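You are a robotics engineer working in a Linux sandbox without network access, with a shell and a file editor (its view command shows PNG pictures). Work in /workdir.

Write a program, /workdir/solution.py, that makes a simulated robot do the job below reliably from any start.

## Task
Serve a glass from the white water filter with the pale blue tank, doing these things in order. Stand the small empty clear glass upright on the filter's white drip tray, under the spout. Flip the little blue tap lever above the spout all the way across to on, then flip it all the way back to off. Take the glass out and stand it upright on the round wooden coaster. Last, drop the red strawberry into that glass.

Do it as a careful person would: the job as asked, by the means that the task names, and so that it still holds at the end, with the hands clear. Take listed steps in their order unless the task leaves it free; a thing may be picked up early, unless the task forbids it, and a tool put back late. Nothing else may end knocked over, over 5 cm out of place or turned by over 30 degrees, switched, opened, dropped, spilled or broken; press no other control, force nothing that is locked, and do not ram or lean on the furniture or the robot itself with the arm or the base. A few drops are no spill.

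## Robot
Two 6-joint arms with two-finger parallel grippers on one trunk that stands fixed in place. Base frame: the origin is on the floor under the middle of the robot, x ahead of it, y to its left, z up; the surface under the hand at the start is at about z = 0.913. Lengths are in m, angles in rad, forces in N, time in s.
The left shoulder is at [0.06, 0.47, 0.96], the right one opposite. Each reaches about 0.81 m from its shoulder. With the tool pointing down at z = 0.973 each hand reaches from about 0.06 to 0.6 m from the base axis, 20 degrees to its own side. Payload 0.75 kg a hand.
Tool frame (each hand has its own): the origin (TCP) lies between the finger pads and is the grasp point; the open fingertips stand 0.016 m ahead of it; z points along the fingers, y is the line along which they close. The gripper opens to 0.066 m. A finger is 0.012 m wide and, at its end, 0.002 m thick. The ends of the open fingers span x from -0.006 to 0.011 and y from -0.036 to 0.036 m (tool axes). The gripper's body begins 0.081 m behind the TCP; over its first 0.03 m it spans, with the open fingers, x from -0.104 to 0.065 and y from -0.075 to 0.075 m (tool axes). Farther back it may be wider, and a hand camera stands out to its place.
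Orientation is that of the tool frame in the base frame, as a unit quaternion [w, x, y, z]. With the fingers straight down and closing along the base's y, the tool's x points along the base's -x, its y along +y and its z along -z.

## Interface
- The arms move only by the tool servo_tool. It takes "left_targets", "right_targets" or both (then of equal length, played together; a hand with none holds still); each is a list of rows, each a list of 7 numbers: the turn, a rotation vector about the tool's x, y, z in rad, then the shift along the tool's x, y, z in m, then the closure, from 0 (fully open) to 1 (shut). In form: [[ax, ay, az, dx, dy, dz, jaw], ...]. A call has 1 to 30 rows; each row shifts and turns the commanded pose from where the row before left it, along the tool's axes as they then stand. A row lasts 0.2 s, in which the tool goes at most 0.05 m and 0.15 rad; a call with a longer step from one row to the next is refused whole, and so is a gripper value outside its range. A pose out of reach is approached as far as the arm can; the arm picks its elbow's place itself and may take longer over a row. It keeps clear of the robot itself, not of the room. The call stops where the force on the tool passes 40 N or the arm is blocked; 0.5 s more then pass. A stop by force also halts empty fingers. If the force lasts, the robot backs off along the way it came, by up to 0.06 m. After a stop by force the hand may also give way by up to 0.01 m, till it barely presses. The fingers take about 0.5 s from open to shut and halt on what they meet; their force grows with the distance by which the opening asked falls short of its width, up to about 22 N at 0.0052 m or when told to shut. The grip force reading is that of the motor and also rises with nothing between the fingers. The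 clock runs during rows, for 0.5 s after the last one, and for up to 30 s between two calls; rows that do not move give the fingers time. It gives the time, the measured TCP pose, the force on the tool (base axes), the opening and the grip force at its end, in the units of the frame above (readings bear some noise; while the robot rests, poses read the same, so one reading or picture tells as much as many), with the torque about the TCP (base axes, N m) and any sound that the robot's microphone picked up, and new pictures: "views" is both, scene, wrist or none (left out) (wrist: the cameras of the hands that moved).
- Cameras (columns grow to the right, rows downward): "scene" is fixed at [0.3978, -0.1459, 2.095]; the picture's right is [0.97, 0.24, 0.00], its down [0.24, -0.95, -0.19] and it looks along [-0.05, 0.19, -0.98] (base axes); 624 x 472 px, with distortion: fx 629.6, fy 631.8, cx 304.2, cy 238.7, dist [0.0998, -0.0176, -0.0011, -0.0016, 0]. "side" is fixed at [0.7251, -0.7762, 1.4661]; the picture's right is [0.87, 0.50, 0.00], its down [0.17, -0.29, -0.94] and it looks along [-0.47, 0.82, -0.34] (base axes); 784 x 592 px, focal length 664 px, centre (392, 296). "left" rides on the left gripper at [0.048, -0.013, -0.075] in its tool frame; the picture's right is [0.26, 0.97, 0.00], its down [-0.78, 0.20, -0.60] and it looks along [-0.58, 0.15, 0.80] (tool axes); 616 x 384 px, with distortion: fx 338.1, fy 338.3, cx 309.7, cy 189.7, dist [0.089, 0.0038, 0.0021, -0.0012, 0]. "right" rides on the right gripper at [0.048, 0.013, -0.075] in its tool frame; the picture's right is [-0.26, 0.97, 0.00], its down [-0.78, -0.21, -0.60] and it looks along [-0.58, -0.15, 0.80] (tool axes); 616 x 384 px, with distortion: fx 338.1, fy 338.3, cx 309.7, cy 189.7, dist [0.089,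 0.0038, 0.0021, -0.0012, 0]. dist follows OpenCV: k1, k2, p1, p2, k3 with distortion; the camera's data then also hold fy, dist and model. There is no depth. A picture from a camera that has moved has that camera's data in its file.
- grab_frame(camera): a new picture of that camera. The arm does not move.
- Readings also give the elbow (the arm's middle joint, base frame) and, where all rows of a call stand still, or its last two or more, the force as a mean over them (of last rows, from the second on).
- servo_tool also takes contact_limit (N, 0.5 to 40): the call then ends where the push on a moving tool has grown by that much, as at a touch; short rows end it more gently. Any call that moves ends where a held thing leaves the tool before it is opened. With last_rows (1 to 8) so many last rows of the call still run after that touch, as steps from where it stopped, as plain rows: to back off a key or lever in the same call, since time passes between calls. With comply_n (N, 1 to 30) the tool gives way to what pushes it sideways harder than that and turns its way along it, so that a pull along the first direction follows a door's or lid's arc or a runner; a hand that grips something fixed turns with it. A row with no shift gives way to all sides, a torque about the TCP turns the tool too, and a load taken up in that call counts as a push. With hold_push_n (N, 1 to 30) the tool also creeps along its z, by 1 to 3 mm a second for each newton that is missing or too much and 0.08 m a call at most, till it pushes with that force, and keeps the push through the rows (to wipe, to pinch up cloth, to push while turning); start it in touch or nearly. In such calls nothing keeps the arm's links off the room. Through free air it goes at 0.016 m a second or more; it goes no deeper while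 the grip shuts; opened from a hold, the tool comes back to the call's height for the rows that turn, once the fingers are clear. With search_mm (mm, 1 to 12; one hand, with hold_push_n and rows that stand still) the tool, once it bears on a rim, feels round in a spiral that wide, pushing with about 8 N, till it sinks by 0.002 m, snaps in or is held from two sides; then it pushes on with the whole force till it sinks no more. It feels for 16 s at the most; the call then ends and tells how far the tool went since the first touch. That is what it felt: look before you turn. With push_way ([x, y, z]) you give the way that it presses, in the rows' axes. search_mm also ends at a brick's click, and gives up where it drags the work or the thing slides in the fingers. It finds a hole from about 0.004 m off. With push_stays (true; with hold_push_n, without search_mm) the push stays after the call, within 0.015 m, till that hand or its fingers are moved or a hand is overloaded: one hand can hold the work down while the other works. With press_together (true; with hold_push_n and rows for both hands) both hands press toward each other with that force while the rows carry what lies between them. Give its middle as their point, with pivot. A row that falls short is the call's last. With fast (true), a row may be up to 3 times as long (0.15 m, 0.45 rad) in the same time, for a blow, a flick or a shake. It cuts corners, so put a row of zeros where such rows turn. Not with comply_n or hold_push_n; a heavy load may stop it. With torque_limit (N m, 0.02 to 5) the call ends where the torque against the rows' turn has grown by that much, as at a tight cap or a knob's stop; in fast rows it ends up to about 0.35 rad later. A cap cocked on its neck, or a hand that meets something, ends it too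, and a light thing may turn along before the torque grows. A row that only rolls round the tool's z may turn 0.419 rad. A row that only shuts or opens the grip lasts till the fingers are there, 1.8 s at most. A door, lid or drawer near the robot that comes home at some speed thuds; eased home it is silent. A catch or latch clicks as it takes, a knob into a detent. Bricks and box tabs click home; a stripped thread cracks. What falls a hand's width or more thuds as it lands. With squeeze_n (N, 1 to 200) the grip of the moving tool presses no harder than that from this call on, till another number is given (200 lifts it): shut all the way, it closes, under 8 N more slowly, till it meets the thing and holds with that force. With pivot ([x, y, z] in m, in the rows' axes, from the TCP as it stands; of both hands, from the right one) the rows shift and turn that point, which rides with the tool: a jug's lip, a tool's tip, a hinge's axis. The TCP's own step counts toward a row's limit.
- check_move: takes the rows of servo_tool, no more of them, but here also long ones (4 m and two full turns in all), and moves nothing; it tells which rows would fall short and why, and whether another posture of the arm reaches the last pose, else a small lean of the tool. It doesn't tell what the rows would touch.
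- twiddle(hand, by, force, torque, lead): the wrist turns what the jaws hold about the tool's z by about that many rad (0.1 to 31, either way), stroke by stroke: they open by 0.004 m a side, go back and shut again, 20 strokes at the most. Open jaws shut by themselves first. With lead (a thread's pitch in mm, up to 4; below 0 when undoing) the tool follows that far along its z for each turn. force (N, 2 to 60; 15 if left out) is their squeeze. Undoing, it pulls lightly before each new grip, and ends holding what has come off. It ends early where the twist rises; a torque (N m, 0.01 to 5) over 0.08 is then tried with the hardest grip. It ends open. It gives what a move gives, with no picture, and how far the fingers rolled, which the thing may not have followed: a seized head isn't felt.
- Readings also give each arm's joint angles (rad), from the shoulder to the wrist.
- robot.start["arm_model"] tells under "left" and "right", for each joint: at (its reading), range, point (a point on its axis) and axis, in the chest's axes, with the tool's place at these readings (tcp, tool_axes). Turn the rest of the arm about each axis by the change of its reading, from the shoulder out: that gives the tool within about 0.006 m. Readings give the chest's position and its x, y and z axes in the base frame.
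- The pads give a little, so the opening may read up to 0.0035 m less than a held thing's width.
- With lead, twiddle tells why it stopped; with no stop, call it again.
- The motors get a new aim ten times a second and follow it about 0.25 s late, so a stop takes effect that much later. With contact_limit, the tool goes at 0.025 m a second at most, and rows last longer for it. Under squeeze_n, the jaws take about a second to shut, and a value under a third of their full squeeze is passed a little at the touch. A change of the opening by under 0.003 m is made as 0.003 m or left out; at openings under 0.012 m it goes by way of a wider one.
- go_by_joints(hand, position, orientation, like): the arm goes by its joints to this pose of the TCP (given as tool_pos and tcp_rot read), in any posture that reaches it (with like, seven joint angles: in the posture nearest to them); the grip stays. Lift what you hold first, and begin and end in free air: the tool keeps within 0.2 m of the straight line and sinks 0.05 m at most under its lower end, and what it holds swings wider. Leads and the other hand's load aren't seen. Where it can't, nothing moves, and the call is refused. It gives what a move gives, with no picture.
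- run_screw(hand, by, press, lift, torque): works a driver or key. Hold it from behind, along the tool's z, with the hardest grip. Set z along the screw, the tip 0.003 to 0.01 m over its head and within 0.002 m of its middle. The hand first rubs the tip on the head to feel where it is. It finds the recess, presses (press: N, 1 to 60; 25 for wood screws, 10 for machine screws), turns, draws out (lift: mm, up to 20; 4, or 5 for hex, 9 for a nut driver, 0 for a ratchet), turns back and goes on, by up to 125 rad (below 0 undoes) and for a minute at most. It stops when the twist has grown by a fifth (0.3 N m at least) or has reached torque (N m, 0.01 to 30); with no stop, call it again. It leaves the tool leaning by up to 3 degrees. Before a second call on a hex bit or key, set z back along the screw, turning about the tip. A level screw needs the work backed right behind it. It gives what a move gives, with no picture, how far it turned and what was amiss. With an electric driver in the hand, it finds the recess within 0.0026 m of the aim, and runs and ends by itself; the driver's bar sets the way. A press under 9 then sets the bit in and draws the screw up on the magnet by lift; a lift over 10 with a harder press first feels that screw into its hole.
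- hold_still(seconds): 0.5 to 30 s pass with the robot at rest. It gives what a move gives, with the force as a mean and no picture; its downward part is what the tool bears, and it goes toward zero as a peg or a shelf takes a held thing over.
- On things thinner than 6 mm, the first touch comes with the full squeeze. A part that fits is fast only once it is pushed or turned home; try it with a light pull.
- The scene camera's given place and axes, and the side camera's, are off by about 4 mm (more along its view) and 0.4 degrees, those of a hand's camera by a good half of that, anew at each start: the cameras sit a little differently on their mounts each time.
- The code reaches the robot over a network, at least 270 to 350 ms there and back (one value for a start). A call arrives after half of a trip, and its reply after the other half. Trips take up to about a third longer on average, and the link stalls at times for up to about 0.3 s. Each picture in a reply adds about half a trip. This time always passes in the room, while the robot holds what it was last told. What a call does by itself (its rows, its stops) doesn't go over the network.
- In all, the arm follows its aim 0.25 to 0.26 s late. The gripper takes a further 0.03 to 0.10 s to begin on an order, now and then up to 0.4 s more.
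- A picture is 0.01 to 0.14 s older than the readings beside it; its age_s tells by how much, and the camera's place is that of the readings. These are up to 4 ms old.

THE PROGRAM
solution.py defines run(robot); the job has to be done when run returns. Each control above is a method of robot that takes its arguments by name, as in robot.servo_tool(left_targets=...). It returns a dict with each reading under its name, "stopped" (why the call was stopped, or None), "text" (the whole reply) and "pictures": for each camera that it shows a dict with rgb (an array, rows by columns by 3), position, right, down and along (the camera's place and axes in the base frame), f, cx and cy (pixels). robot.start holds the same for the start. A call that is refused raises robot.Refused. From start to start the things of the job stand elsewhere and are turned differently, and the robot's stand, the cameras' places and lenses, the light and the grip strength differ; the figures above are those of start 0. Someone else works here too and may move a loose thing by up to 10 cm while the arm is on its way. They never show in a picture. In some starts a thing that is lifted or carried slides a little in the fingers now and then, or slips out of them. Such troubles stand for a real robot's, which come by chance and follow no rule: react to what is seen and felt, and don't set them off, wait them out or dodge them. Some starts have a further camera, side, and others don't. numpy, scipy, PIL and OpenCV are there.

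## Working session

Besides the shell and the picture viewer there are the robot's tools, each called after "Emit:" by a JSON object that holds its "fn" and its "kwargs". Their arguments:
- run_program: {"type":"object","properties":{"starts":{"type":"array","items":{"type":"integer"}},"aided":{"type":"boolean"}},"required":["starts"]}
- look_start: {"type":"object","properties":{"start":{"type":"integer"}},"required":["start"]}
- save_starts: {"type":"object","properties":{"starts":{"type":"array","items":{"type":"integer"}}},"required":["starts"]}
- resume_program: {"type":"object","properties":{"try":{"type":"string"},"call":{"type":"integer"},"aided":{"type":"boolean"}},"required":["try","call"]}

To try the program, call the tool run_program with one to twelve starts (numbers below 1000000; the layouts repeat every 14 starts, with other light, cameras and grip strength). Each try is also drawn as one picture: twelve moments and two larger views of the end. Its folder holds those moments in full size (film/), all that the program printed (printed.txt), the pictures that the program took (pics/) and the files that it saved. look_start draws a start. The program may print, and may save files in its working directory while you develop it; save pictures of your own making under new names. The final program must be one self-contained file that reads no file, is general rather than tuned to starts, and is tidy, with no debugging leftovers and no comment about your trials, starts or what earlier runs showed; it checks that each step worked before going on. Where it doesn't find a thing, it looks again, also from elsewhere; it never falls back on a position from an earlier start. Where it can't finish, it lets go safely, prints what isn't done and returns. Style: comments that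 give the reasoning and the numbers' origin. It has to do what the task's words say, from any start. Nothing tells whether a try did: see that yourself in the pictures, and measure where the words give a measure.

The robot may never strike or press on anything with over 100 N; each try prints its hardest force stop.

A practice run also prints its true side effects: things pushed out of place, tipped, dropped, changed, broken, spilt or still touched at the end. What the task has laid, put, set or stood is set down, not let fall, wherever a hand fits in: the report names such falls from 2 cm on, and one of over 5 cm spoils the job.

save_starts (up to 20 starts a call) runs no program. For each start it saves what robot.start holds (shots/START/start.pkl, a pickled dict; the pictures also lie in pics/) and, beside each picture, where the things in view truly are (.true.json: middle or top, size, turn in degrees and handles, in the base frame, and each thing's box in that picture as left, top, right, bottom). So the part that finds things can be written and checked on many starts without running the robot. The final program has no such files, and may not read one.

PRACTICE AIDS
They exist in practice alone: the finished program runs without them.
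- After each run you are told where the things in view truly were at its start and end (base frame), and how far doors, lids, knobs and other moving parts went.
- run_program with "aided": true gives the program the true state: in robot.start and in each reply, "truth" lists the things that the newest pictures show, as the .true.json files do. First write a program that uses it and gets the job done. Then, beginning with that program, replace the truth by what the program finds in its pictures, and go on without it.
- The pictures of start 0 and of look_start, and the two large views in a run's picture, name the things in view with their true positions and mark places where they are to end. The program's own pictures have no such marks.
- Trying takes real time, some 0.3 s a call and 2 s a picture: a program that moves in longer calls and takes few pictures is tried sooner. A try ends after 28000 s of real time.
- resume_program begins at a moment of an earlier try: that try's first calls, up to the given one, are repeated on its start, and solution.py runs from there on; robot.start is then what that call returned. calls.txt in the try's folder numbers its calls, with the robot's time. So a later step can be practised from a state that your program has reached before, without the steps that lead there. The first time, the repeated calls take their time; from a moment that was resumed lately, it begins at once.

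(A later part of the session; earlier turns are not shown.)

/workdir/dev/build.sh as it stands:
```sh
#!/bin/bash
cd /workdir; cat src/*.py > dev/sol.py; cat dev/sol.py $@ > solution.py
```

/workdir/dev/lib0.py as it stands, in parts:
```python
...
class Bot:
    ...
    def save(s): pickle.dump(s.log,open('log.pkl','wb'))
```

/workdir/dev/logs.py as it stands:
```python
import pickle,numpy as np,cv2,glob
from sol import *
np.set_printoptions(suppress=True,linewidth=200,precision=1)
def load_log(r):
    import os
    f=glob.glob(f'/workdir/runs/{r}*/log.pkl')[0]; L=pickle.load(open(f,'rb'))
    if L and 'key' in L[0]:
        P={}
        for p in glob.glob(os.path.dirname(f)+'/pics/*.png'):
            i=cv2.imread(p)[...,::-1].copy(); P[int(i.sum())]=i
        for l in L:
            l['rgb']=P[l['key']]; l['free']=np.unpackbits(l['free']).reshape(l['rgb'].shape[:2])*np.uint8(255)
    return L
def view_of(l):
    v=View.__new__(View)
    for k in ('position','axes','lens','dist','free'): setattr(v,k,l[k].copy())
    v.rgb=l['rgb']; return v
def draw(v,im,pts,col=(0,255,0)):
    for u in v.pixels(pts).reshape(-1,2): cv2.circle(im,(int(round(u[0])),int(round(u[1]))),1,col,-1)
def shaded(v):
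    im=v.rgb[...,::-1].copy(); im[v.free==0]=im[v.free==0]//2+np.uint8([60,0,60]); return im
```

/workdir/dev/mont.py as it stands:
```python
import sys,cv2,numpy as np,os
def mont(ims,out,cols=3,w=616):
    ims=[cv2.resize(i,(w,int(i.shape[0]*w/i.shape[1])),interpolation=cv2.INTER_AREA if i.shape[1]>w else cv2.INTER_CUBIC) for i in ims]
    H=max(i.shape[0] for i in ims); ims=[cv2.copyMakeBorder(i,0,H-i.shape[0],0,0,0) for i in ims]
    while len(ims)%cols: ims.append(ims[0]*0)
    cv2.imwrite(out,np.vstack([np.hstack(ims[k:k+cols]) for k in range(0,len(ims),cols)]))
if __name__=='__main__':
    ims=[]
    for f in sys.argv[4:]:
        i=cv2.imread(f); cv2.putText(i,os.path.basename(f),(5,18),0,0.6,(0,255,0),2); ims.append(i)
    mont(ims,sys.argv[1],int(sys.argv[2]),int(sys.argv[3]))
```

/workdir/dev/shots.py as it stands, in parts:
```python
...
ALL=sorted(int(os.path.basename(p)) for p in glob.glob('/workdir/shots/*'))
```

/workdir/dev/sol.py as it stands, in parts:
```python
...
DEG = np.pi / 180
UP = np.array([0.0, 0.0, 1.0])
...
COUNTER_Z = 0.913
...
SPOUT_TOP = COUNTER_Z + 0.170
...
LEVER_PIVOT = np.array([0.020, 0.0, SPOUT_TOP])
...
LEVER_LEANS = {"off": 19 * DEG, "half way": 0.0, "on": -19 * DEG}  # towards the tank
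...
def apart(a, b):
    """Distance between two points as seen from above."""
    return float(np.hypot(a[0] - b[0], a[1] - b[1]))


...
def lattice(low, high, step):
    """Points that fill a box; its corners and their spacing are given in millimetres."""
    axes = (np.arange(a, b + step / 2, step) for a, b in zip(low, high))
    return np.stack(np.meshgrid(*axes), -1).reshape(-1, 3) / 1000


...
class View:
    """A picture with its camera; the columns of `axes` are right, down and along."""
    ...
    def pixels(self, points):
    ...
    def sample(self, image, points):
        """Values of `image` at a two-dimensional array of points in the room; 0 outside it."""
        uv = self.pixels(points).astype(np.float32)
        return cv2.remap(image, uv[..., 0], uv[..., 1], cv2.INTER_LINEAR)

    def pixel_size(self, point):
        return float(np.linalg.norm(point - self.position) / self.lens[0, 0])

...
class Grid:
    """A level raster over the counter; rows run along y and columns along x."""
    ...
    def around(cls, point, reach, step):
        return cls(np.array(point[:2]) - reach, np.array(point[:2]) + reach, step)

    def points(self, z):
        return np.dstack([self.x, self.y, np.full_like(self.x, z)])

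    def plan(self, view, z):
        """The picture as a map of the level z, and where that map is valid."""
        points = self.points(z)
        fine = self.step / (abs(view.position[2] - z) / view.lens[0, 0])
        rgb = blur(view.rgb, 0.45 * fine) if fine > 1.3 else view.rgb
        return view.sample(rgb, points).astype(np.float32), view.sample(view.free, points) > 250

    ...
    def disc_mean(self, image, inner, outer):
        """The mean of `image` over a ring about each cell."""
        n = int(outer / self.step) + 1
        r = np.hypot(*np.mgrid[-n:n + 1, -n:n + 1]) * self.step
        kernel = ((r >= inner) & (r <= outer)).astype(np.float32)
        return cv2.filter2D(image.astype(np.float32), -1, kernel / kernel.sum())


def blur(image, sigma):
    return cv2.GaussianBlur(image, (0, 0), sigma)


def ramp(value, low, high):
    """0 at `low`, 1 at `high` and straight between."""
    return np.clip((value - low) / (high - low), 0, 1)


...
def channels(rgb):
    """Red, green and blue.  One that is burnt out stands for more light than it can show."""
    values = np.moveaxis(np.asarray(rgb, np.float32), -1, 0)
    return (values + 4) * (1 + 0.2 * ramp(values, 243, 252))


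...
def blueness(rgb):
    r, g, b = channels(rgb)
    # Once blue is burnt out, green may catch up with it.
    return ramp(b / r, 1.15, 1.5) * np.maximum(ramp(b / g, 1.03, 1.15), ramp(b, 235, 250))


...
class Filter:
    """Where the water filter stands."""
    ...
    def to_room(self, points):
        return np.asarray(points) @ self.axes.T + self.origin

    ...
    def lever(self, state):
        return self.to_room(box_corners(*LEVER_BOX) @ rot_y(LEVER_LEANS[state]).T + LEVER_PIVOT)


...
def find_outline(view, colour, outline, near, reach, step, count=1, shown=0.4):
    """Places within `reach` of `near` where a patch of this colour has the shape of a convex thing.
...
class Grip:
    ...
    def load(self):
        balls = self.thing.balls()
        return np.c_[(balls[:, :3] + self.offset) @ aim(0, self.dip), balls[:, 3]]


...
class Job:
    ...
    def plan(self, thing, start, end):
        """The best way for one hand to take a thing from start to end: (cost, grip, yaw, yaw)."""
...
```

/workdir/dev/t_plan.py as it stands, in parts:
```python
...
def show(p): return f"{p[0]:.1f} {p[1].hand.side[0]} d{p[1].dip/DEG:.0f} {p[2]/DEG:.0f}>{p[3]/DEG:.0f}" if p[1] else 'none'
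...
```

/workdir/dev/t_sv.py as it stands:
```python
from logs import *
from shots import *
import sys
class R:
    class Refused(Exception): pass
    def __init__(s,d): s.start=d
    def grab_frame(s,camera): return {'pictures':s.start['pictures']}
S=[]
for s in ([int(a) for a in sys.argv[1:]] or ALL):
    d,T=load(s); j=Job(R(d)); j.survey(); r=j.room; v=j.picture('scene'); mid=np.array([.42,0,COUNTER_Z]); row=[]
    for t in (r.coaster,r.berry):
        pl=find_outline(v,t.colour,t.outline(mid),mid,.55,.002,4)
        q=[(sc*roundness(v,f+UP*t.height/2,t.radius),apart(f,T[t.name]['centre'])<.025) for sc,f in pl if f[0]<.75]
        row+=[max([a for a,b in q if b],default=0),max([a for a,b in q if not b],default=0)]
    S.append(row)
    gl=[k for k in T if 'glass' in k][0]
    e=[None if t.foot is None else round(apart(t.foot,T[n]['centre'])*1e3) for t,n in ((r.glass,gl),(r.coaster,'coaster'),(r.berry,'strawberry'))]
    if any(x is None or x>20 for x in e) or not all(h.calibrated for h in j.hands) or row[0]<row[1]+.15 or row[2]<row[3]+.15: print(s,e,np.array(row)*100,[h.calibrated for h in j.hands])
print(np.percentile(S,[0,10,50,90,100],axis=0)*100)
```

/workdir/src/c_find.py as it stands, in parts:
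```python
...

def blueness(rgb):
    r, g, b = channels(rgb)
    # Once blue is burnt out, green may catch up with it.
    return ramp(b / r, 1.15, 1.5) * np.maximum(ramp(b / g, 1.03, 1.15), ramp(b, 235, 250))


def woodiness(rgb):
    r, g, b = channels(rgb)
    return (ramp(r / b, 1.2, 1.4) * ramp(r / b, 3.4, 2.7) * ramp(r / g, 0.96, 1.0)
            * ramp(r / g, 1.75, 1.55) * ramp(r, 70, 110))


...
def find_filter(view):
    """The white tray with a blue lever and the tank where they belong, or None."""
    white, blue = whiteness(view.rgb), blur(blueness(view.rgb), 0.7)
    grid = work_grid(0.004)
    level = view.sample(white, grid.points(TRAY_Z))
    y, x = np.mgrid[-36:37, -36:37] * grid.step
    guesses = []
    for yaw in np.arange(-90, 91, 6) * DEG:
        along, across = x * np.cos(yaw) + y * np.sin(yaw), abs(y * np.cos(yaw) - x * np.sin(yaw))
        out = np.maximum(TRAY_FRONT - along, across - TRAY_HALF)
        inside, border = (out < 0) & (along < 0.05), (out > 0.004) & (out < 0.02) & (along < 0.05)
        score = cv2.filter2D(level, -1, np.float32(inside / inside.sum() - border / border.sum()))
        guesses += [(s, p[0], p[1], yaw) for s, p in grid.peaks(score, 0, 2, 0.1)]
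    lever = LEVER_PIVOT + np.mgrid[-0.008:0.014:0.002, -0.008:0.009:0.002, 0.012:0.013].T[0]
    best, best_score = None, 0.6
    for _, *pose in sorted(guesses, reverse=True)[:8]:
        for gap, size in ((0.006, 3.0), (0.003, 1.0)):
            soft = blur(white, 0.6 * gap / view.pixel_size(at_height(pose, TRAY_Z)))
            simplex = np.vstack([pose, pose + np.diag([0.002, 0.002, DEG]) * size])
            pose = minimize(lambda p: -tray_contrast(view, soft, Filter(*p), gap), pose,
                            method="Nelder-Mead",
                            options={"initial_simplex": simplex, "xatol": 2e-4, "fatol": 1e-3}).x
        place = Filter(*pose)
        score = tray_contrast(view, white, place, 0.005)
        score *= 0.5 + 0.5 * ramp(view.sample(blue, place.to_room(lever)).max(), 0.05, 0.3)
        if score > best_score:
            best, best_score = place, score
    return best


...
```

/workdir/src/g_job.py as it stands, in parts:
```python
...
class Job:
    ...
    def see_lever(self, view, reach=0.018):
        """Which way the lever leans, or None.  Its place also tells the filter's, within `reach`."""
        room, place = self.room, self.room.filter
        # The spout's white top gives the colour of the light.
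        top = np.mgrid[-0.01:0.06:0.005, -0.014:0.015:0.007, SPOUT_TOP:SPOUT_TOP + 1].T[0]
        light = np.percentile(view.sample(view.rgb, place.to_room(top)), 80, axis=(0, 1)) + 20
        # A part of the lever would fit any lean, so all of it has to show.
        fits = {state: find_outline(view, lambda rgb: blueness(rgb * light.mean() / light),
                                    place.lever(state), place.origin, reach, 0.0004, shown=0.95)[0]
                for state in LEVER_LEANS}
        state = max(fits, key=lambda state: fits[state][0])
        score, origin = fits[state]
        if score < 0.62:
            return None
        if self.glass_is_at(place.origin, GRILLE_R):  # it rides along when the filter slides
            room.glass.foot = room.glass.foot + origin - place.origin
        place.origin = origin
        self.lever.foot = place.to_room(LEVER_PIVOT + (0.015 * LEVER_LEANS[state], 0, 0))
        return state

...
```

View /workdir/pics/a.png

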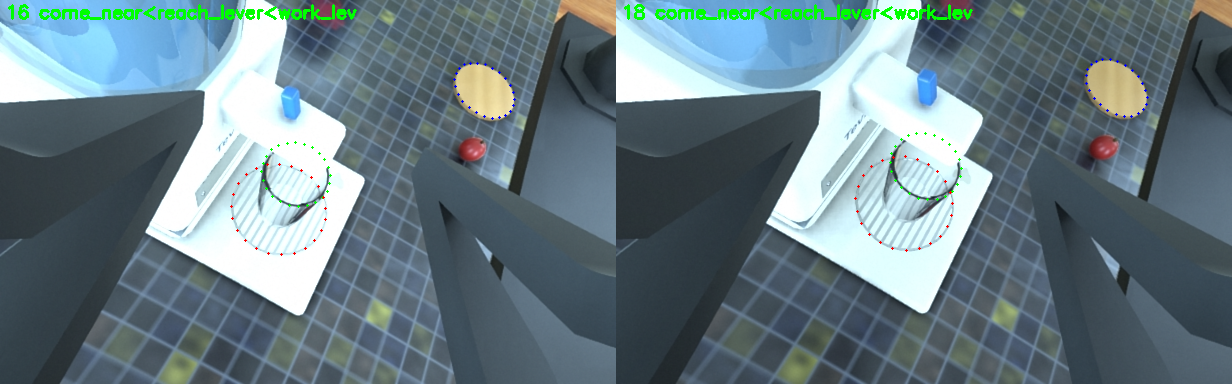

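```bash
cd /workdir/dev; cat t_wd.py | head -40; python3 - <<'E'
from logs import *
from mont import mont
L=load_log('028_start120'); ims=[]
for k in (16,18):
    l=L[k]; v=view_of(l); f=Filter(*l['filter'][0][:2],l['filter'][1])
    top = np.mgrid[-0.01:0.06:0.005, -0.014:0.015:0.007, SPOUT_TOP:SPOUT_TOP + 1].T[0]
    light = np.percentile(v.sample(v.rgb, f.to_room(top)), 80, axis=(0, 1)) + 20
    print(light)
    c=v.pixels(f.to_room(LEVER_PIVOT+(0.004,0,.012))).astype(int); s=40
    p=v.rgb[c[1]-s:c[1]+s,c[0]-s:c[0]+s]
    print(p[s,::5].tolist())
    b=blueness(p*light.mean()/light)
    ims+=[cv2.resize(p[...,::-1].copy(),(320,320),interpolation=0),cv2.resize(np.uint8(np.dstack([b]*3)*255),(320,320),interpolation=0)]
mont(ims,'/workdir/pics/a.png',4,320)
E
```

```text
from logs import *
from mont import mont
import sys,sol
ims=[]
for r,n in [(a.split(':')[0],[int(x) for x in a.split(':')[1].split(',')]) for a in sys.argv[2:]]:
    L=load_log(r)
    for k in n:
        l=L[k]; v=view_of(l); im=v.rgb[...,::-1].copy(); w=np.uint8(255*getattr(sol,sys.argv[1])(v.rgb))[...,None].repeat(3,2); w[v.free==0]=(80,0,80)
        for i in (im,w): draw(v,i,cylinder(l['coaster']+UP*.006,COASTER_R,0),(255,0,0))
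        cv2.putText(im,f'{r[4:]} {k}',(3,18),0,.7,(0,255,0),2); ims+=[im,w]
mont(ims,'/workdir/pics/a.png',4,400)
[275. 275. 275.]
[[255, 255, 255], [255, 254, 254], [253, 254, 255], [251, 255, 254], [246, 255, 255], [230, 254, 254], [208, 248, 255], [75, 179, 250], [79, 191, 255], [75, 173, 254], [114, 182, 236], [226, 254, 255], [114, 139, 150], [97, 119, 130], [99, 121, 133], [117, 144, 162]]
[262.6 275.  275. ]
[[232, 255, 255], [228, 254, 255], [226, 255, 255], [221, 255, 255], [215, 254, 255], [200, 239, 253], [182, 218, 238], [66, 158, 254], [67, 166, 255], [67, 156, 255], [79, 144, 225], [123, 151, 161], [95, 117, 131], [110, 135, 153], [96, 120, 137], [100, 124, 144]]
```

View /workdir/pics/a.png

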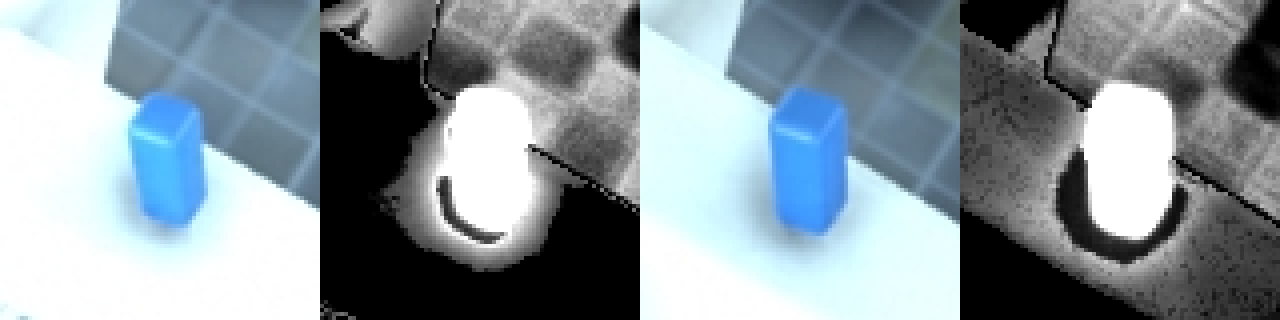

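```bash
cd /workdir/dev; cat > lv_set.py <<'E'
from logs import *
import os,re
S=[]
for d in sorted(glob.glob('/workdir/runs/0*')):
    r=os.path.basename(d)
    if int(r[:3])<19 or not os.path.exists(d+'/log.pkl'): continue
    try: L=load_log(r) if glob.glob(f'/workdir/runs/{r}*/log.pkl')[0]==d+'/log.pkl' else None
    except Exception as e: print(r,e); continue
    if L is None: print('amb',r); continue
    for k,l in enumerate(L):
        if 'lever' not in l['tag'] or l['side']=='scene' or not l['truth'] or 'glass_to_tray' in l['tag'] or l['holding']: continue
        t=[x for x in l['truth'] if x['name']=='water filter tap']
        if not t: continue
        l=dict(l); l['now']=t[0]['now']; l['run']=r; l['k']=k; l['truth']=None
        l['rgb']=cv2.imencode('.png',l['rgb'])[1]; l['free']=np.packbits(l['free']>0)
        S.append(l)
print(len(S)); pickle.dump(S,open('lv.pkl','wb'))
from collections import Counter as C
print(C(l['tag'].split('<')[0] for l in S), C(round(l['now']/10) for l in S))
E
sed -i "s#f=glob.glob(f'/workdir/runs/{r}\*/log.pkl')\[0\]#f=sorted(glob.glob(f'/workdir/runs/{r}*/log.pkl'),key=len)[0]#" logs.py; sed -i "s#glob.glob(f'/workdir/runs/{r}\*/log.pkl')\[0\]==d+'/log.pkl'#True#" lv_set.py; time python3 lv_set.py
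```

```text
579
Counter({'close_in': 289, 'flip_lever': 135, 'come_near': 83, 'work_lever': 66, 'regain_lever': 6}) Counter({0: 513, 4: 66})
real	0m49.748s
user	0m46.926s
sys	0m1.927s
```

```bash
cd /workdir/dev; cat > t_lv2.py <<'E'
from logs import *
import sys
S=pickle.load(open('lv.pkl','rb'))
top = np.mgrid[-0.01:0.06:0.005, -0.014:0.015:0.007, SPOUT_TOP:SPOUT_TOP + 1].T[0]
def cur(v,place,reach):
    light = np.percentile(v.sample(v.rgb, place.to_room(top)), 80, axis=(0, 1)) + 20
    return lambda rgb: blueness(rgb * light.mean() / light)
def mk(kind,lo,hi):
  def f(v,place,reach):
    def tint(rgb):
        r,g,b=channels(rgb)
        return {'log':np.log(b/r),'nd':(b-r)/(b+r+60),'d':(b-r)/255}[kind]
    white=np.median(tint(v.sample(v.rgb,place.to_room(top))))
    g=Grid.around(place.to_room(LEVER_PIVOT),reach+.008,.001)
    rgb,valid=g.plan(v,SPOUT_TOP+.014)
    peak=g.disc_mean(tint(rgb)*valid,0,.0025).max()
    return lambda rgb: ramp((tint(rgb)-white)/max(peak-white,.1),lo,hi)
  return f
V={'cur':cur,'log35':mk('log',.25,.55),'nd':mk('nd',.3,.6),'d':mk('d',.3,.6),'nd4':mk('nd',.4,.7),'d4':mk('d',.4,.7)}
V={k:V[k] for k in sys.argv[2].split(',')}
gain=np.array(eval(sys.argv[1])); st=int(sys.argv[3]) if len(sys.argv)>3 else 1
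R={k:[] for k in V}; S=S[::st]
for l in S:
    l['rgb']=np.uint8(np.clip(cv2.imdecode(l['rgb'],1)*gain,0,255)); l['free']=np.unpackbits(l['free']).reshape(l['rgb'].shape[:2])*np.uint8(255)
    v=view_of(l); place=Filter(*l['filter'][0][:2],l['filter'][1]); reach=.008 if l['tag'].startswith('flip') else .018
    ts='on' if l['now']>30 else 'off'
    for k,f in V.items():
        c=f(v,place,reach)
        fits={s:find_outline(v,c,place.lever(s),place.origin,reach,.0004,shown=.95)[0] for s in LEVER_LEANS}
        R[k].append((fits[ts][0],fits[ts][0]-max(fits[s][0] for s in fits if s!=ts),*((fits[ts][1]-place.origin)[:2]*1e3)))
    l['rgb']=l['free']=None
np.set_printoptions(precision=2)
for k in V:
    a=R[k]=np.array(R[k]); print(k,'score',np.percentile(a[:,0],[0,1,3,10,50]),'margin',np.percentile(a[:,1],[0,1,3,10,50]),'bad',((a[:,0]<.62)|(a[:,1]<=0)).sum(),'dxy',np.median(a[:,2:],0),np.percentile(np.hypot(*a[:,2:].T),[50,90]))
    print('   ',[(S[i]['run'][:3]+S[i]['run'][9:],S[i]['k'],*np.round(a[i,:2],2).tolist()) for i in np.argsort(np.minimum(a[:,0]-.62,a[:,1]))[:6]])
E
time python3 t_lv2.py "[1,1,1]" cur,log35,nd 1 > o1.txt & python3 t_lv2.py "[1,1,1]" d,nd4,d4 1 > o2.txt; wait; cat o1.txt o2.txt
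```

```text
cur score [0.36 0.45 0.73 0.84 0.88] margin [-0.11  0.03  0.11  0.2   0.25] bad 11 dxy [ 0. -0.] [0.57 1.7 ]
    [('028120', 20, 0.36, 0.02), ('028120', 19, 0.38, 0.0), ('028120', 21, 0.39, 0.06), ('028120', 23, 0.4, 0.01), ('028120', 16, 0.42, 0.05), ('028120', 22, 0.42, 0.01)]
log35 score [0.52 0.71 0.79 0.83 0.9 ] margin [-0.1   0.07  0.16  0.21  0.26] bad 3 dxy [ 0. -0.] [0.57 1.65]
    [('02546', 42, 0.65, -0.1), ('02610', 23, 0.52, 0.06), ('02546', 41, 0.72, -0.07), ('028129', 23, 0.72, 0.02), ('028126', 18, 0.75, 0.04), ('024101', 24, 0.68, 0.24)]
nd score [0.51 0.71 0.79 0.82 0.9 ] margin [-0.1   0.07  0.16  0.2   0.26] bad 3 dxy [ 0. -0.] [0.57 1.65]
    [('02610', 23, 0.51, 0.06), ('02546', 42, 0.65, -0.1), ('02546', 41, 0.71, -0.08), ('028129', 23, 0.71, 0.02), ('028126', 18, 0.75, 0.04), ('024101', 24, 0.68, 0.24)]
d score [0.51 0.66 0.71 0.78 0.87] margin [-0.1   0.05  0.13  0.18  0.25] bad 6 dxy [0. 0.] [0.57 1.7 ]
    [('02610', 23, 0.51, 0.06), ('02546', 42, 0.64, -0.1), ('02546', 41, 0.63, -0.09), ('02735', 23, 0.59, 0.18), ('022104', 50, 0.6, 0.17), ('022106', 25, 0.62, 0.15)]
nd4 score [0.5  0.68 0.75 0.78 0.87] margin [-0.1   0.05  0.14  0.17  0.25] bad 3 dxy [ 0. -0.] [0.57 1.7 ]
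    [('02610', 23, 0.5, 0.06), ('02546', 42, 0.62, -0.1), ('02546', 41, 0.68, -0.09), ('028129', 23, 0.68, 0.0), ('028126', 18, 0.72, 0.02), ('024101', 24, 0.66, 0.23)]
d4 score [0.42 0.51 0.58 0.68 0.81] margin [-0.09  0.    0.08  0.13  0.23] bad 33 dxy [0. 0.] [0.57 1.79]
    [('02735', 23, 0.42, 0.11), ('022104', 50, 0.43, 0.11), ('022106', 25, 0.44, 0.06), ('02735', 21, 0.48, 0.09), ('02610', 23, 0.5, 0.05), ('02582', 38, 0.5, 0.12)]
real	1m35.702s
user	1m34.572s
sys	0m0.255s
```

```bash
cd /workdir/dev; (python3 t_lv2.py "[.8,1,1.25]" cur,log35,nd 2; python3 t_lv2.py "[1.6,1.6,1.6]" cur,log35,nd 2;  python3 t_lv2.py "[1.3,1.6,1.9]" cur,log35,nd 2) > o1.txt & (python3 t_lv2.py "[1.25,1,.8]" cur,log35,nd 2; python3 t_lv2.py "[.5,.5,.5]" cur,log35,nd 2;python3 t_lv2.py "[1.9,1.6,1.3]" cur,log35,nd 2) > o2.txt; wait; cat o1.txt o2.txt | grep score; cat > t_lv3.py <<'E'
from logs import *
from mont import mont
import sys
S=pickle.load(open('lv.pkl','rb')); ims=[]
for a in sys.argv[1:]:
    r,k=a.split(':'); l=[l for l in S if l['run'][:3]+l['run'][9:]==r and l['k']==int(k)][0]
    l['rgb']=cv2.imdecode(l['rgb'],1); v=view_of(l); f=Filter(*l['filter'][0][:2],l['filter'][1]); c=v.pixels(f.to_room(LEVER_PIVOT+(0.004,0,.012))); s=int(.035/v.pixel_size(f.to_room(LEVER_PIVOT)))
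    im=v.rgb[...,::-1].copy(); draw(v,im,f.lever('on' if l['now']>30 else 'off'),(0,0,255))
    im=cv2.resize(cv2.getRectSubPix(im,(2*s,2*s),tuple(map(float,c))),(300,300),interpolation=cv2.INTER_NEAREST)
    cv2.putText(im,f'{a} {l["now"]} {l["tag"][:9]}',(3,14),0,.5,(0,160,0),1); ims.append(im)
mont(ims,'/workdir/pics/a.png',5,300)
E
python3 t_lv3.py 02546:42 02546:41 02610:23 028129:23 028126:18
```

```text
cur score [0.46 0.48 0.58 0.66 0.83] margin [-0.04  0.06  0.09  0.14  0.22] bad 19 dxy [0. 0.] [0.57 2.34]
log35 score [0.52 0.7  0.73 0.82 0.88] margin [-0.08  0.14  0.19  0.2   0.24] bad 2 dxy [0. 0.] [0.57 2.05]
nd score [0.51 0.69 0.74 0.81 0.88] margin [-0.08  0.14  0.18  0.2   0.25] bad 2 dxy [0. 0.] [0.57 2.15]
cur score [0.5  0.55 0.67 0.78 0.87] margin [-0.06  0.08  0.12  0.19  0.24] bad 8 dxy [ 0. -0.] [0.57 2.  ]
log35 score [0.51 0.67 0.7  0.79 0.87] margin [-0.08  0.12  0.16  0.19  0.24] bad 3 dxy [ 0. -0.] [0.57 2.  ]
nd score [0.51 0.67 0.7  0.78 0.87] margin [-0.08  0.12  0.16  0.18  0.24] bad 3 dxy [ 0. -0.] [0.57 2.  ]
cur score [0.4  0.42 0.44 0.48 0.57] margin [-0.16 -0.12 -0.11 -0.05  0.12] bad 208 dxy [-0.4  1.2] [1.52 5.7 ]
log35 score [0.48 0.5  0.55 0.68 0.83] margin [-0.08  0.09  0.11  0.15  0.22] bad 20 dxy [ 0. -0.] [0.57 2.05]
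nd score [0.48 0.5  0.57 0.7  0.83] margin [-0.07  0.09  0.11  0.15  0.22] bad 16 dxy [ 0. -0.] [0.57 2.04]
cur score [0.5  0.53 0.68 0.8  0.87] margin [-0.08  0.09  0.15  0.2   0.24] bad 6 dxy [ 0. -0.] [0.57 2.  ]
log35 score [0.52 0.7  0.74 0.82 0.88] margin [-0.08  0.14  0.19  0.2   0.25] bad 2 dxy [ 0. -0.] [0.57 2.  ]
nd score [0.51 0.69 0.73 0.8  0.89] margin [-0.08  0.14  0.17  0.19  0.25] bad 2 dxy [ 0. -0.] [0.57 2.  ]
cur score [0.52 0.6  0.69 0.82 0.87] margin [-0.07  0.12  0.16  0.2   0.24] bad 6 dxy [0. 0.] [0.57 2.  ]
log35 score [0.52 0.7  0.74 0.82 0.89] margin [-0.08  0.14  0.19  0.2   0.25] bad 2 dxy [0. 0.] [0.57 2.  ]
nd score [0.51 0.69 0.74 0.81 0.89] margin [-0.08  0.14  0.18  0.19  0.25] bad 2 dxy [0. 0.] [0.57 2.  ]
cur score [0.14 0.18 0.28 0.49 0.76] margin [-0.1  -0.02  0.01  0.09  0.18] bad 71 dxy [0. 0.] [0.57 2.15]
log35 score [0.32 0.45 0.51 0.6  0.81] margin [-0.07 -0.    0.02  0.1   0.21] bad 37 dxy [0. 0.] [0.57 2.15]
nd score [0.31 0.45 0.56 0.65 0.8 ] margin [-0.08  0.02  0.05  0.12  0.2 ] bad 14 dxy [0. 0.] [0.57 2.15]
```

View /workdir/pics/a.png

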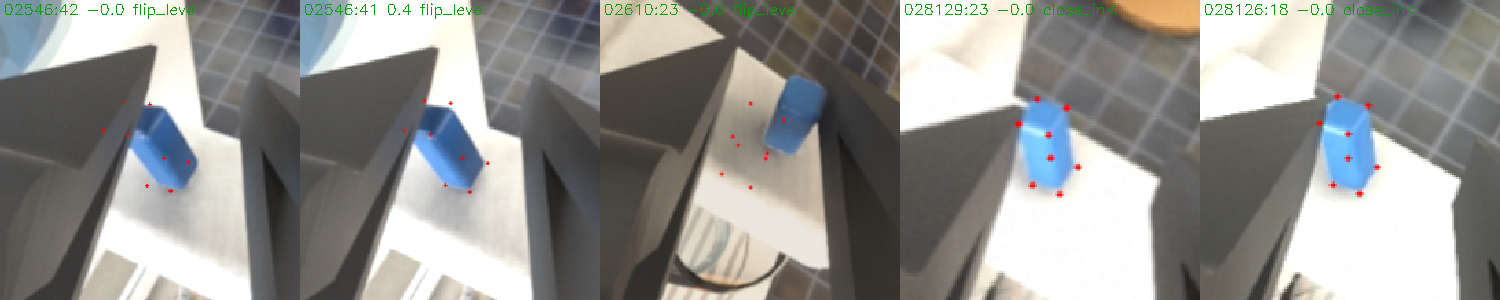

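```bash
cd /workdir; python3 - <<'E'
p='src/g_job.py'; s=open(p).read()
old=s[s.index("        # The spout's white top gives the colour of the light."):s.index("        state = max(fits")]
new='''        # A camera's colour cast can make white look blue.  So the lever's edge is put half way
        # between the tint of the spout's top and that of the bluest patch above it.
        top = lattice((-10, -14, 0), (55, 14, 0), 7) + UP * SPOUT_TOP
        white = np.median(blue_tint(view.sample(view.rgb, place.to_room(top)[None])))
        grid = Grid.around(place.to_room(LEVER_PIVOT), reach + 0.008, 0.001)
        rgb, valid = grid.plan(view, SPOUT_TOP + 0.014)
        span = max(grid.disc_mean(blue_tint(rgb) * valid, 0, 0.0025).max() - white, 0.1)
        # A part of the lever would fit any lean, so all of it has to show.
        fits = {state: find_outline(view, lambda rgb: ramp((blue_tint(rgb) - white) / span, 0.3, 0.6),
                                    place.lever(state), place.origin, reach, 0.0004, shown=0.95)[0]
                for state in LEVER_LEANS}
'''
s=s.replace(old,new); open(p,'w').write(s)
p='src/c_find.py'; s=open(p).read()
old=s[s.index("def blueness(rgb):"):s.index("def woodiness")]
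new='''def blue_tint(rgb):
    """About 0 for white and 0.4 for the lever; dark colours, whose hue is noisy, count for less."""
    r, _, b = channels(rgb)
    return (b - r) / (b + r + 60)


'''
s=s.replace(old,new)
s=s.replace("blur(blueness(view.rgb), 0.7)","blur(ramp(blue_tint(view.rgb), 0.06, 0.18), 0.7)")
open(p,'w').write(s)
E
dev/build.sh dev/trace.py; cat dev/shots.py; cd dev; python3 - <<'E'
from logs import *
from shots import *
rows=[]
for s in ALL:
    d,T=load(s); r=[s]
    for c in ('left','right'):
        im=d['pictures'][c]['rgb'].astype(float); h,w=im.shape[:2]
        f=im[200:330,20:120] if c=='left' else im[200:330,-120:-20]
        m=np.median(f.reshape(-1,3),0); r+=[m.mean(),m[2]/m[0],m[1]/np.sqrt(m[0]*m[2])]
    rows.append(r)
a=np.array(rows); np.set_printoptions(precision=2)
print(np.percentile(a[:,1:],[0,5,50,95,100],axis=0))
for k in (2,5): print(a[np.argsort(a[:,k])[[0,1,2,-3,-2,-1]]])
E
```

```text
import pickle,json,glob,os
def load(s):
    d=pickle.load(open(f'/workdir/shots/{s}/start.pkl','rb')); T={t['name']:t for t in json.load(open(f'/workdir/shots/{s}/pics/000_scene.true.json'))['things']}
    return d,T
ALL=sorted(int(os.path.basename(p)) for p in glob.glob('/workdir/shots/*'))
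[[ 43.33   0.81   0.96  53.33   0.83   0.96]
 [ 50.65   0.84   0.98  60.32   0.88   0.97]
 [ 62.67   0.92   1.    75.33   0.96   1.  ]
 [ 77.05   1.03   1.02  94.7    1.09   1.03]
 [ 93.67   1.14   1.03 106.     1.33   1.11]]
[[43.   58.    0.81  1.01 64.67  0.93  1.01]
 [23.   76.67  0.82  1.01 90.33  0.89  1.01]
 [95.   64.67  0.83  0.99 70.    0.96  1.02]
 [72.   61.33  1.05  0.99 74.    1.06  1.  ]
 [58.   66.    1.06  0.96 75.67  1.1   0.97]
 [82.   68.67  1.14  1.01 69.67  1.09  0.99]]
[[ 93.    70.33   0.89   1.02  80.     0.83   0.99]
 [ 75.    67.67   0.84   1.03  64.67   0.84   1.01]
 [ 84.    63.     0.91   1.    71.67   0.85   0.99]
 [ 86.    72.     1.     1.    80.67   1.19   1.07]
 [ 73.    69.     0.88   0.98  87.     1.28   1.06]
 [114.    62.     1.03   1.    76.     1.33   1.11]]
```

Emit:
{"fn": "save_starts", "kwargs": {"starts": [120,121,122,123,124,125,126,127,128,129,130,131,132,133,134,135,136,137,138,139]}}

```text
shots/120: start.pkl, pics/000_scene.true.json, pics/000_right.true.json, pics/000_left.true.json, pics/000_side.true.json
shots/121: start.pkl, pics/000_scene.true.json, pics/000_right.true.json, pics/000_left.true.json, pics/000_side.true.json
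shots/122: start.pkl, pics/000_scene.true.json, pics/000_right.true.json, pics/000_left.true.json, pics/000_side.true.json
shots/123: start.pkl, pics/000_scene.true.json, pics/000_right.true.json, pics/000_left.true.json, pics/000_side.true.json
shots/124: start.pkl, pics/000_scene.true.json, pics/000_right.true.json, pics/000_left.true.json, pics/000_side.true.json
shots/125: start.pkl, pics/000_scene.true.json, pics/000_right.true.json, pics/000_left.true.json, pics/000_side.true.json
shots/126: start.pkl, pics/000_scene.true.json, pics/000_right.true.json, pics/000_left.true.json, pics/000_side.true.json
shots/127: start.pkl, pics/000_scene.true.json, pics/000_right.true.json, pics/000_left.true.json, pics/000_side.true.json
shots/128: start.pkl, pics/000_scene.true.json, pics/000_right.true.json, pics/000_left.true.json, pics/000_side.true.json
shots/129: start.pkl, pics/000_scene.true.json, pics/000_right.true.json, pics/000_left.true.json, pics/000_side.true.json
shots/130: start.pkl, pics/000_scene.true.json, pics/000_right.true.json, pics/000_left.true.json, pics/000_side.true.json
shots/131: start.pkl, pics/000_scene.true.json, pics/000_right.true.json, pics/000_left.true.json, pics/000_side.true.json
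shots/132: start.pkl, pics/000_scene.true.json, pics/000_right.true.json, pics/000_left.true.json, pics/000_side.true.json
shots/133: start.pkl, pics/000_scene.true.json, pics/000_right.true.json, pics/000_left.true.json, pics/000_side.true.json
shots/134: start.pkl, pics/000_scene.true.json, pics/000_right.true.json, pics/000_left.true.json, pics/000_side.true.json
shots/135: start.pkl, pics/000_scene.true.json, pics/000_right.true.json, pics/000_left.true.json, pics/000_side.true.json
shots/136: start.pkl, pics/000_scene.true.json, pics/000_right.true.json, pics/000_left.true.json, pics/000_side.true.json
shots/137: start.pkl, pics/000_scene.true.json, pics/000_right.true.json, pics/000_left.true.json, pics/000_side.true.json
shots/138: start.pkl, pics/000_scene.true.json, pics/000_right.true.json, pics/000_left.true.json, pics/000_side.true.json
shots/139: start.pkl, pics/000_scene.true.json, pics/000_right.true.json, pics/000_left.true.json, pics/000_side.true.json
```

```bash
cd /workdir; df -h . | tail -1; du -sh runs shots
```

```text
/dev/vda        252G  6.9G   75G   9% /
3.9G	runs
758M	shots
```

Emit:
{"fn": "save_starts", "kwargs": {"starts": [140,141,142,143,144,145,146,147,148,149,150,151,152,153,154,155,156,157,158,159]}}

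```text
shots/140: start.pkl, pics/000_scene.true.json, pics/000_right.true.json, pics/000_left.true.json, pics/000_side.true.json
shots/141: start.pkl, pics/000_scene.true.json, pics/000_right.true.json, pics/000_left.true.json, pics/000_side.true.json
shots/142: start.pkl, pics/000_scene.true.json, pics/000_right.true.json, pics/000_left.true.json, pics/000_side.true.json
shots/143: start.pkl, pics/000_scene.true.json, pics/000_right.true.json, pics/000_left.true.json, pics/000_side.true.json
shots/144: start.pkl, pics/000_scene.true.json, pics/000_right.true.json, pics/000_left.true.json, pics/000_side.true.json
shots/145: start.pkl, pics/000_scene.true.json, pics/000_right.true.json, pics/000_left.true.json, pics/000_side.true.json
shots/146: start.pkl, pics/000_scene.true.json, pics/000_right.true.json, pics/000_left.true.json, pics/000_side.true.json
shots/147: start.pkl, pics/000_scene.true.json, pics/000_right.true.json, pics/000_left.true.json, pics/000_side.true.json
shots/148: start.pkl, pics/000_scene.true.json, pics/000_right.true.json, pics/000_left.true.json, pics/000_side.true.json
shots/149: start.pkl, pics/000_scene.true.json, pics/000_right.true.json, pics/000_left.true.json, pics/000_side.true.json
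shots/150: start.pkl, pics/000_scene.true.json, pics/000_right.true.json, pics/000_left.true.json, pics/000_side.true.json
shots/151: start.pkl, pics/000_scene.true.json, pics/000_right.true.json, pics/000_left.true.json, pics/000_side.true.json
shots/152: start.pkl, pics/000_scene.true.json, pics/000_right.true.json, pics/000_left.true.json, pics/000_side.true.json
shots/153: start.pkl, pics/000_scene.true.json, pics/000_right.true.json, pics/000_left.true.json, pics/000_side.true.json
shots/154: start.pkl, pics/000_scene.true.json, pics/000_right.true.json, pics/000_left.true.json, pics/000_side.true.json
shots/155: start.pkl, pics/000_scene.true.json, pics/000_right.true.json, pics/000_left.true.json, pics/000_side.true.json
shots/156: start.pkl, pics/000_scene.true.json, pics/000_right.true.json, pics/000_left.true.json, pics/000_side.true.json
shots/157: start.pkl, pics/000_scene.true.json, pics/000_right.true.json, pics/000_left.true.json, pics/000_side.true.json
shots/158: start.pkl, pics/000_scene.true.json, pics/000_right.true.json, pics/000_left.true.json, pics/000_side.true.json
shots/159: start.pkl, pics/000_scene.true.json, pics/000_right.true.json, pics/000_left.true.json, pics/000_side.true.json
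```

Emit:
{"fn": "save_starts", "kwargs": {"starts": [160,161,162,163,164,165,166,167,168,169,170,171,172,173,174,175,176,177,178,179]}}

```text
shots/160: start.pkl, pics/000_scene.true.json, pics/000_right.true.json, pics/000_left.true.json, pics/000_side.true.json
shots/161: start.pkl, pics/000_scene.true.json, pics/000_right.true.json, pics/000_left.true.json, pics/000_side.true.json
shots/162: start.pkl, pics/000_scene.true.json, pics/000_right.true.json, pics/000_left.true.json, pics/000_side.true.json
shots/163: start.pkl, pics/000_scene.true.json, pics/000_right.true.json, pics/000_left.true.json, pics/000_side.true.json
shots/164: start.pkl, pics/000_scene.true.json, pics/000_right.true.json, pics/000_left.true.json, pics/000_side.true.json
shots/165: start.pkl, pics/000_scene.true.json, pics/000_right.true.json, pics/000_left.true.json, pics/000_side.true.json
shots/166: start.pkl, pics/000_scene.true.json, pics/000_right.true.json, pics/000_left.true.json, pics/000_side.true.json
shots/167: start.pkl, pics/000_scene.true.json, pics/000_right.true.json, pics/000_left.true.json, pics/000_side.true.json
shots/168: start.pkl, pics/000_scene.true.json, pics/000_right.true.json, pics/000_left.true.json, pics/000_side.true.json
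shots/169: start.pkl, pics/000_scene.true.json, pics/000_right.true.json, pics/000_left.true.json, pics/000_side.true.json
shots/170: start.pkl, pics/000_scene.true.json, pics/000_right.true.json, pics/000_left.true.json, pics/000_side.true.json
shots/171: start.pkl, pics/000_scene.true.json, pics/000_right.true.json, pics/000_left.true.json, pics/000_side.true.json
shots/172: start.pkl, pics/000_scene.true.json, pics/000_right.true.json, pics/000_left.true.json, pics/000_side.true.json
shots/173: start.pkl, pics/000_scene.true.json, pics/000_right.true.json, pics/000_left.true.json, pics/000_side.true.json
shots/174: start.pkl, pics/000_scene.true.json, pics/000_right.true.json, pics/000_left.true.json, pics/000_side.true.json
shots/175: start.pkl, pics/000_scene.true.json, pics/000_right.true.json, pics/000_left.true.json, pics/000_side.true.json
shots/176: start.pkl, pics/000_scene.true.json, pics/000_right.true.json, pics/000_left.true.json, pics/000_side.true.json
shots/177: start.pkl, pics/000_scene.true.json, pics/000_right.true.json, pics/000_left.true.json, pics/000_side.true.json
shots/178: start.pkl, pics/000_scene.true.json, pics/000_right.true.json, pics/000_left.true.json, pics/000_side.true.json
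shots/179: start.pkl, pics/000_scene.true.json, pics/000_right.true.json, pics/000_left.true.json, pics/000_side.true.json
```

Emit:
{"fn": "save_starts", "kwargs": {"starts": [180,181,182,183,184,185,186,187,188,189,190,191,192,193,194,195,196,197,198,199]}}

```text
shots/180: start.pkl, pics/000_scene.true.json, pics/000_right.true.json, pics/000_left.true.json, pics/000_side.true.json
shots/181: start.pkl, pics/000_scene.true.json, pics/000_right.true.json, pics/000_left.true.json, pics/000_side.true.json
shots/182: start.pkl, pics/000_scene.true.json, pics/000_right.true.json, pics/000_left.true.json, pics/000_side.true.json
shots/183: start.pkl, pics/000_scene.true.json, pics/000_right.true.json, pics/000_left.true.json, pics/000_side.true.json
shots/184: start.pkl, pics/000_scene.true.json, pics/000_right.true.json, pics/000_left.true.json, pics/000_side.true.json
shots/185: start.pkl, pics/000_scene.true.json, pics/000_right.true.json, pics/000_left.true.json, pics/000_side.true.json
shots/186: start.pkl, pics/000_scene.true.json, pics/000_right.true.json, pics/000_left.true.json, pics/000_side.true.json
shots/187: start.pkl, pics/000_scene.true.json, pics/000_right.true.json, pics/000_left.true.json, pics/000_side.true.json
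shots/188: start.pkl, pics/000_scene.true.json, pics/000_right.true.json, pics/000_left.true.json, pics/000_side.true.json
shots/189: start.pkl, pics/000_scene.true.json, pics/000_right.true.json, pics/000_left.true.json, pics/000_side.true.json
shots/190: start.pkl, pics/000_scene.true.json, pics/000_right.true.json, pics/000_left.true.json, pics/000_side.true.json
shots/191: start.pkl, pics/000_scene.true.json, pics/000_right.true.json, pics/000_left.true.json, pics/000_side.true.json
shots/192: start.pkl, pics/000_scene.true.json, pics/000_right.true.json, pics/000_left.true.json, pics/000_side.true.json
shots/193: start.pkl, pics/000_scene.true.json, pics/000_right.true.json, pics/000_left.true.json, pics/000_side.true.json
shots/194: start.pkl, pics/000_scene.true.json, pics/000_right.true.json, pics/000_left.true.json, pics/000_side.true.json
shots/195: start.pkl, pics/000_scene.true.json, pics/000_right.true.json, pics/000_left.true.json, pics/000_side.true.json
shots/196: start.pkl, pics/000_scene.true.json, pics/000_right.true.json, pics/000_left.true.json, pics/000_side.true.json
shots/197: start.pkl, pics/000_scene.true.json, pics/000_right.true.json, pics/000_left.true.json, pics/000_side.true.json
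shots/198: start.pkl, pics/000_scene.true.json, pics/000_right.true.json, pics/000_left.true.json, pics/000_side.true.json
shots/199: start.pkl, pics/000_scene.true.json, pics/000_right.true.json, pics/000_left.true.json, pics/000_side.true.json
```

Emit:
{"fn": "save_starts", "kwargs": {"starts": [200,201,202,203,204,205,206,207,208,209,210,211,212,213,214,215,216,217,218,219]}}

```text
shots/200: start.pkl, pics/000_scene.true.json, pics/000_right.true.json, pics/000_left.true.json, pics/000_side.true.json
shots/201: start.pkl, pics/000_scene.true.json, pics/000_right.true.json, pics/000_left.true.json, pics/000_side.true.json
shots/202: start.pkl, pics/000_scene.true.json, pics/000_right.true.json, pics/000_left.true.json, pics/000_side.true.json
shots/203: start.pkl, pics/000_scene.true.json, pics/000_right.true.json, pics/000_left.true.json, pics/000_side.true.json
shots/204: start.pkl, pics/000_scene.true.json, pics/000_right.true.json, pics/000_left.true.json, pics/000_side.true.json
shots/205: start.pkl, pics/000_scene.true.json, pics/000_right.true.json, pics/000_left.true.json, pics/000_side.true.json
shots/206: start.pkl, pics/000_scene.true.json, pics/000_right.true.json, pics/000_left.true.json, pics/000_side.true.json
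shots/207: start.pkl, pics/000_scene.true.json, pics/000_right.true.json, pics/000_left.true.json, pics/000_side.true.json
shots/208: start.pkl, pics/000_scene.true.json, pics/000_right.true.json, pics/000_left.true.json, pics/000_side.true.json
shots/209: start.pkl, pics/000_scene.true.json, pics/000_right.true.json, pics/000_left.true.json, pics/000_side.true.json
shots/210: start.pkl, pics/000_scene.true.json, pics/000_right.true.json, pics/000_left.true.json, pics/000_side.true.json
shots/211: start.pkl, pics/000_scene.true.json, pics/000_right.true.json, pics/000_left.true.json, pics/000_side.true.json
shots/212: start.pkl, pics/000_scene.true.json, pics/000_right.true.json, pics/000_left.true.json, pics/000_side.true.json
shots/213: start.pkl, pics/000_scene.true.json, pics/000_right.true.json, pics/000_left.true.json, pics/000_side.true.json
shots/214: start.pkl, pics/000_scene.true.json, pics/000_right.true.json, pics/000_left.true.json, pics/000_side.true.json
shots/215: start.pkl, pics/000_scene.true.json, pics/000_right.true.json, pics/000_left.true.json, pics/000_side.true.json
shots/216: start.pkl, pics/000_scene.true.json, pics/000_right.true.json, pics/000_left.true.json, pics/000_side.true.json
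shots/217: start.pkl, pics/000_scene.true.json, pics/000_right.true.json, pics/000_left.true.json, pics/000_side.true.json
shots/218: start.pkl, pics/000_scene.true.json, pics/000_right.true.json, pics/000_left.true.json, pics/000_side.true.json
shots/219: start.pkl, pics/000_scene.true.json, pics/000_right.true.json, pics/000_left.true.json, pics/000_side.true.json
```

```bash
cd /workdir/dev; sed -i 's/for s in (\[int(a) for a in sys.argv\[1:\]\] or ALL):/for s in ([int(a) for a in sys.argv[2:]] or ALL)[int(sys.argv[1])::2]:/' t_sv.py; python3 - <<'E'
s=open('t_sv.py').read()
s=s.replace("    if any(x is None","    e.append(round(apart(r.filter.origin,T['water filter stand'].get('top',T['water filter stand'].get('centre')))*1e3)); e.append(round(abs(r.filter.yaw/DEG)*5))\n    if any(x is None")
open('t_sv.py','w').write(s)
E
(python3 t_sv.py 0 > o1.txt 2>&1 &  python3 t_sv.py 1 > o2.txt 2>&1; wait); cat o1.txt o2.txt
```

```text
104 [21, 21, 22, 21, 2] [71.1 28.2 66.  14.9] [True, True]
[[49.4  0.  41.4  0. ]
 [64.7 21.8 53.4  0. ]
 [69.8 27.5 66.1 12.3]
 [77.4 31.9 75.4 19.8]
 [81.3 35.1 78.9 39.8]]
133 [419, 5, 5, 8, 1] [62.3  0.  57.1 16.8] [True, True]
[[50.5  0.  42.1  0. ]
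 [64.5  0.  49.4  0. ]
 [71.5 25.3 61.3  8. ]
 [77.9 30.3 73.4 19.1]
 [83.2 38.3 78.3 30.1]]
```

```bash
cd /workdir/dev; cat > t_cast.py <<'E'
from logs import *
from shots import *
rows=[]
for s in ALL:
    d,T=load(s); r=[s]
    for c in ('left','right','scene'):
        im=d['pictures'][c]['rgb'].astype(float)
        if c=='scene':
            v=View(d['pictures'][c]); p=v.sample(v.rgb,Grid((.27,-.3),(.42,.3),.004).points(COUNTER_Z)).reshape(-1,3).astype(float)
        else:
            v=View(d['pictures'][c]); y=.47 if c=='left' else -.47
            p=v.sample(v.rgb,Grid((.29,y-.05),(.36,y+.05),.002).points(COUNTER_Z)).reshape(-1,3).astype(float)
        m=np.median(p,0); r+=[m.mean(),m[2]/m[0],m[1]/np.sqrt(m[0]*m[2])]
    rows.append(r)
a=np.array(rows); np.save('cast.npy',a); np.set_printoptions(precision=2)
print(np.percentile(a[:,1:],[0,5,50,95,100],axis=0))
for k in range(1,10):
    o=np.argsort(a[:,k]); print(k,[(int(a[i,0]),round(a[i,k],2)) for i in o[:4]],[(int(a[i,0]),round(a[i,k],2)) for i in o[-4:]])
print(a[120])
E
python3 t_cast.py 2>&1 | sed 's/np.float64//g'
```

```text
[[ 69.67   0.75   0.95  72.67   0.74   0.96  69.     0.72   0.93]
 [ 80.98   0.8    0.97  83.     0.81   0.97  87.67   0.81   0.96]
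 [ 97.     0.9    0.99 103.     0.9    1.   102.33   0.91   0.98]
 [121.02   1.01   1.02 125.72   0.99   1.02 124.33   1.01   1.  ]
 [148.     1.21   1.05 147.33   1.05   1.04 139.33   1.26   1.03]]
1 [(1, (69.67)), (127, (70.33)), (7, (72.67)), (105, (76.33))] [(32, (130.33)), (173, (131.33)), (219, (132.0)), (24, (148.0))]
2 [(68, (0.75)), (193, (0.76)), (95, (0.76)), (39, (0.77))] [(196, (1.06)), (136, (1.06)), (89, (1.08)), (120, (1.21))]
3 [(58, (0.95)), (122, (0.95)), (212, (0.96)), (33, (0.96))] [(64, (1.03)), (165, (1.03)), (181, (1.04)), (120, (1.05))]
4 [(46, (72.67)), (110, (78.0)), (6, (79.0)), (35, (79.67))] [(51, (134.67)), (120, (141.67)), (99, (144.0)), (115, (147.33))]
5 [(164, (0.74)), (68, (0.77)), (108, (0.78)), (62, (0.78))] [(162, (1.02)), (163, (1.02)), (51, (1.02)), (203, (1.05))]
6 [(89, (0.96)), (21, (0.96)), (1, (0.96)), (42, (0.96))] [(23, (1.03)), (192, (1.03)), (20, (1.04)), (68, (1.04))]
7 [(73, (69.0)), (89, (79.67)), (167, (84.0)), (153, (84.0))] [(122, (130.67)), (120, (132.67)), (54, (135.0)), (212, (139.33))]
8 [(110, (0.72)), (194, (0.74)), (53, (0.76)), (193, (0.76))] [(203, (1.05)), (156, (1.05)), (218, (1.07)), (120, (1.26))]
9 [(179, (0.93)), (59, (0.94)), (124, (0.94)), (110, (0.95))] [(173, (1.02)), (120, (1.02)), (67, (1.03)), (165, (1.03))]
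[120.   125.67   1.21   1.05 141.67   0.88   1.02 132.67   1.26   1.02]
```

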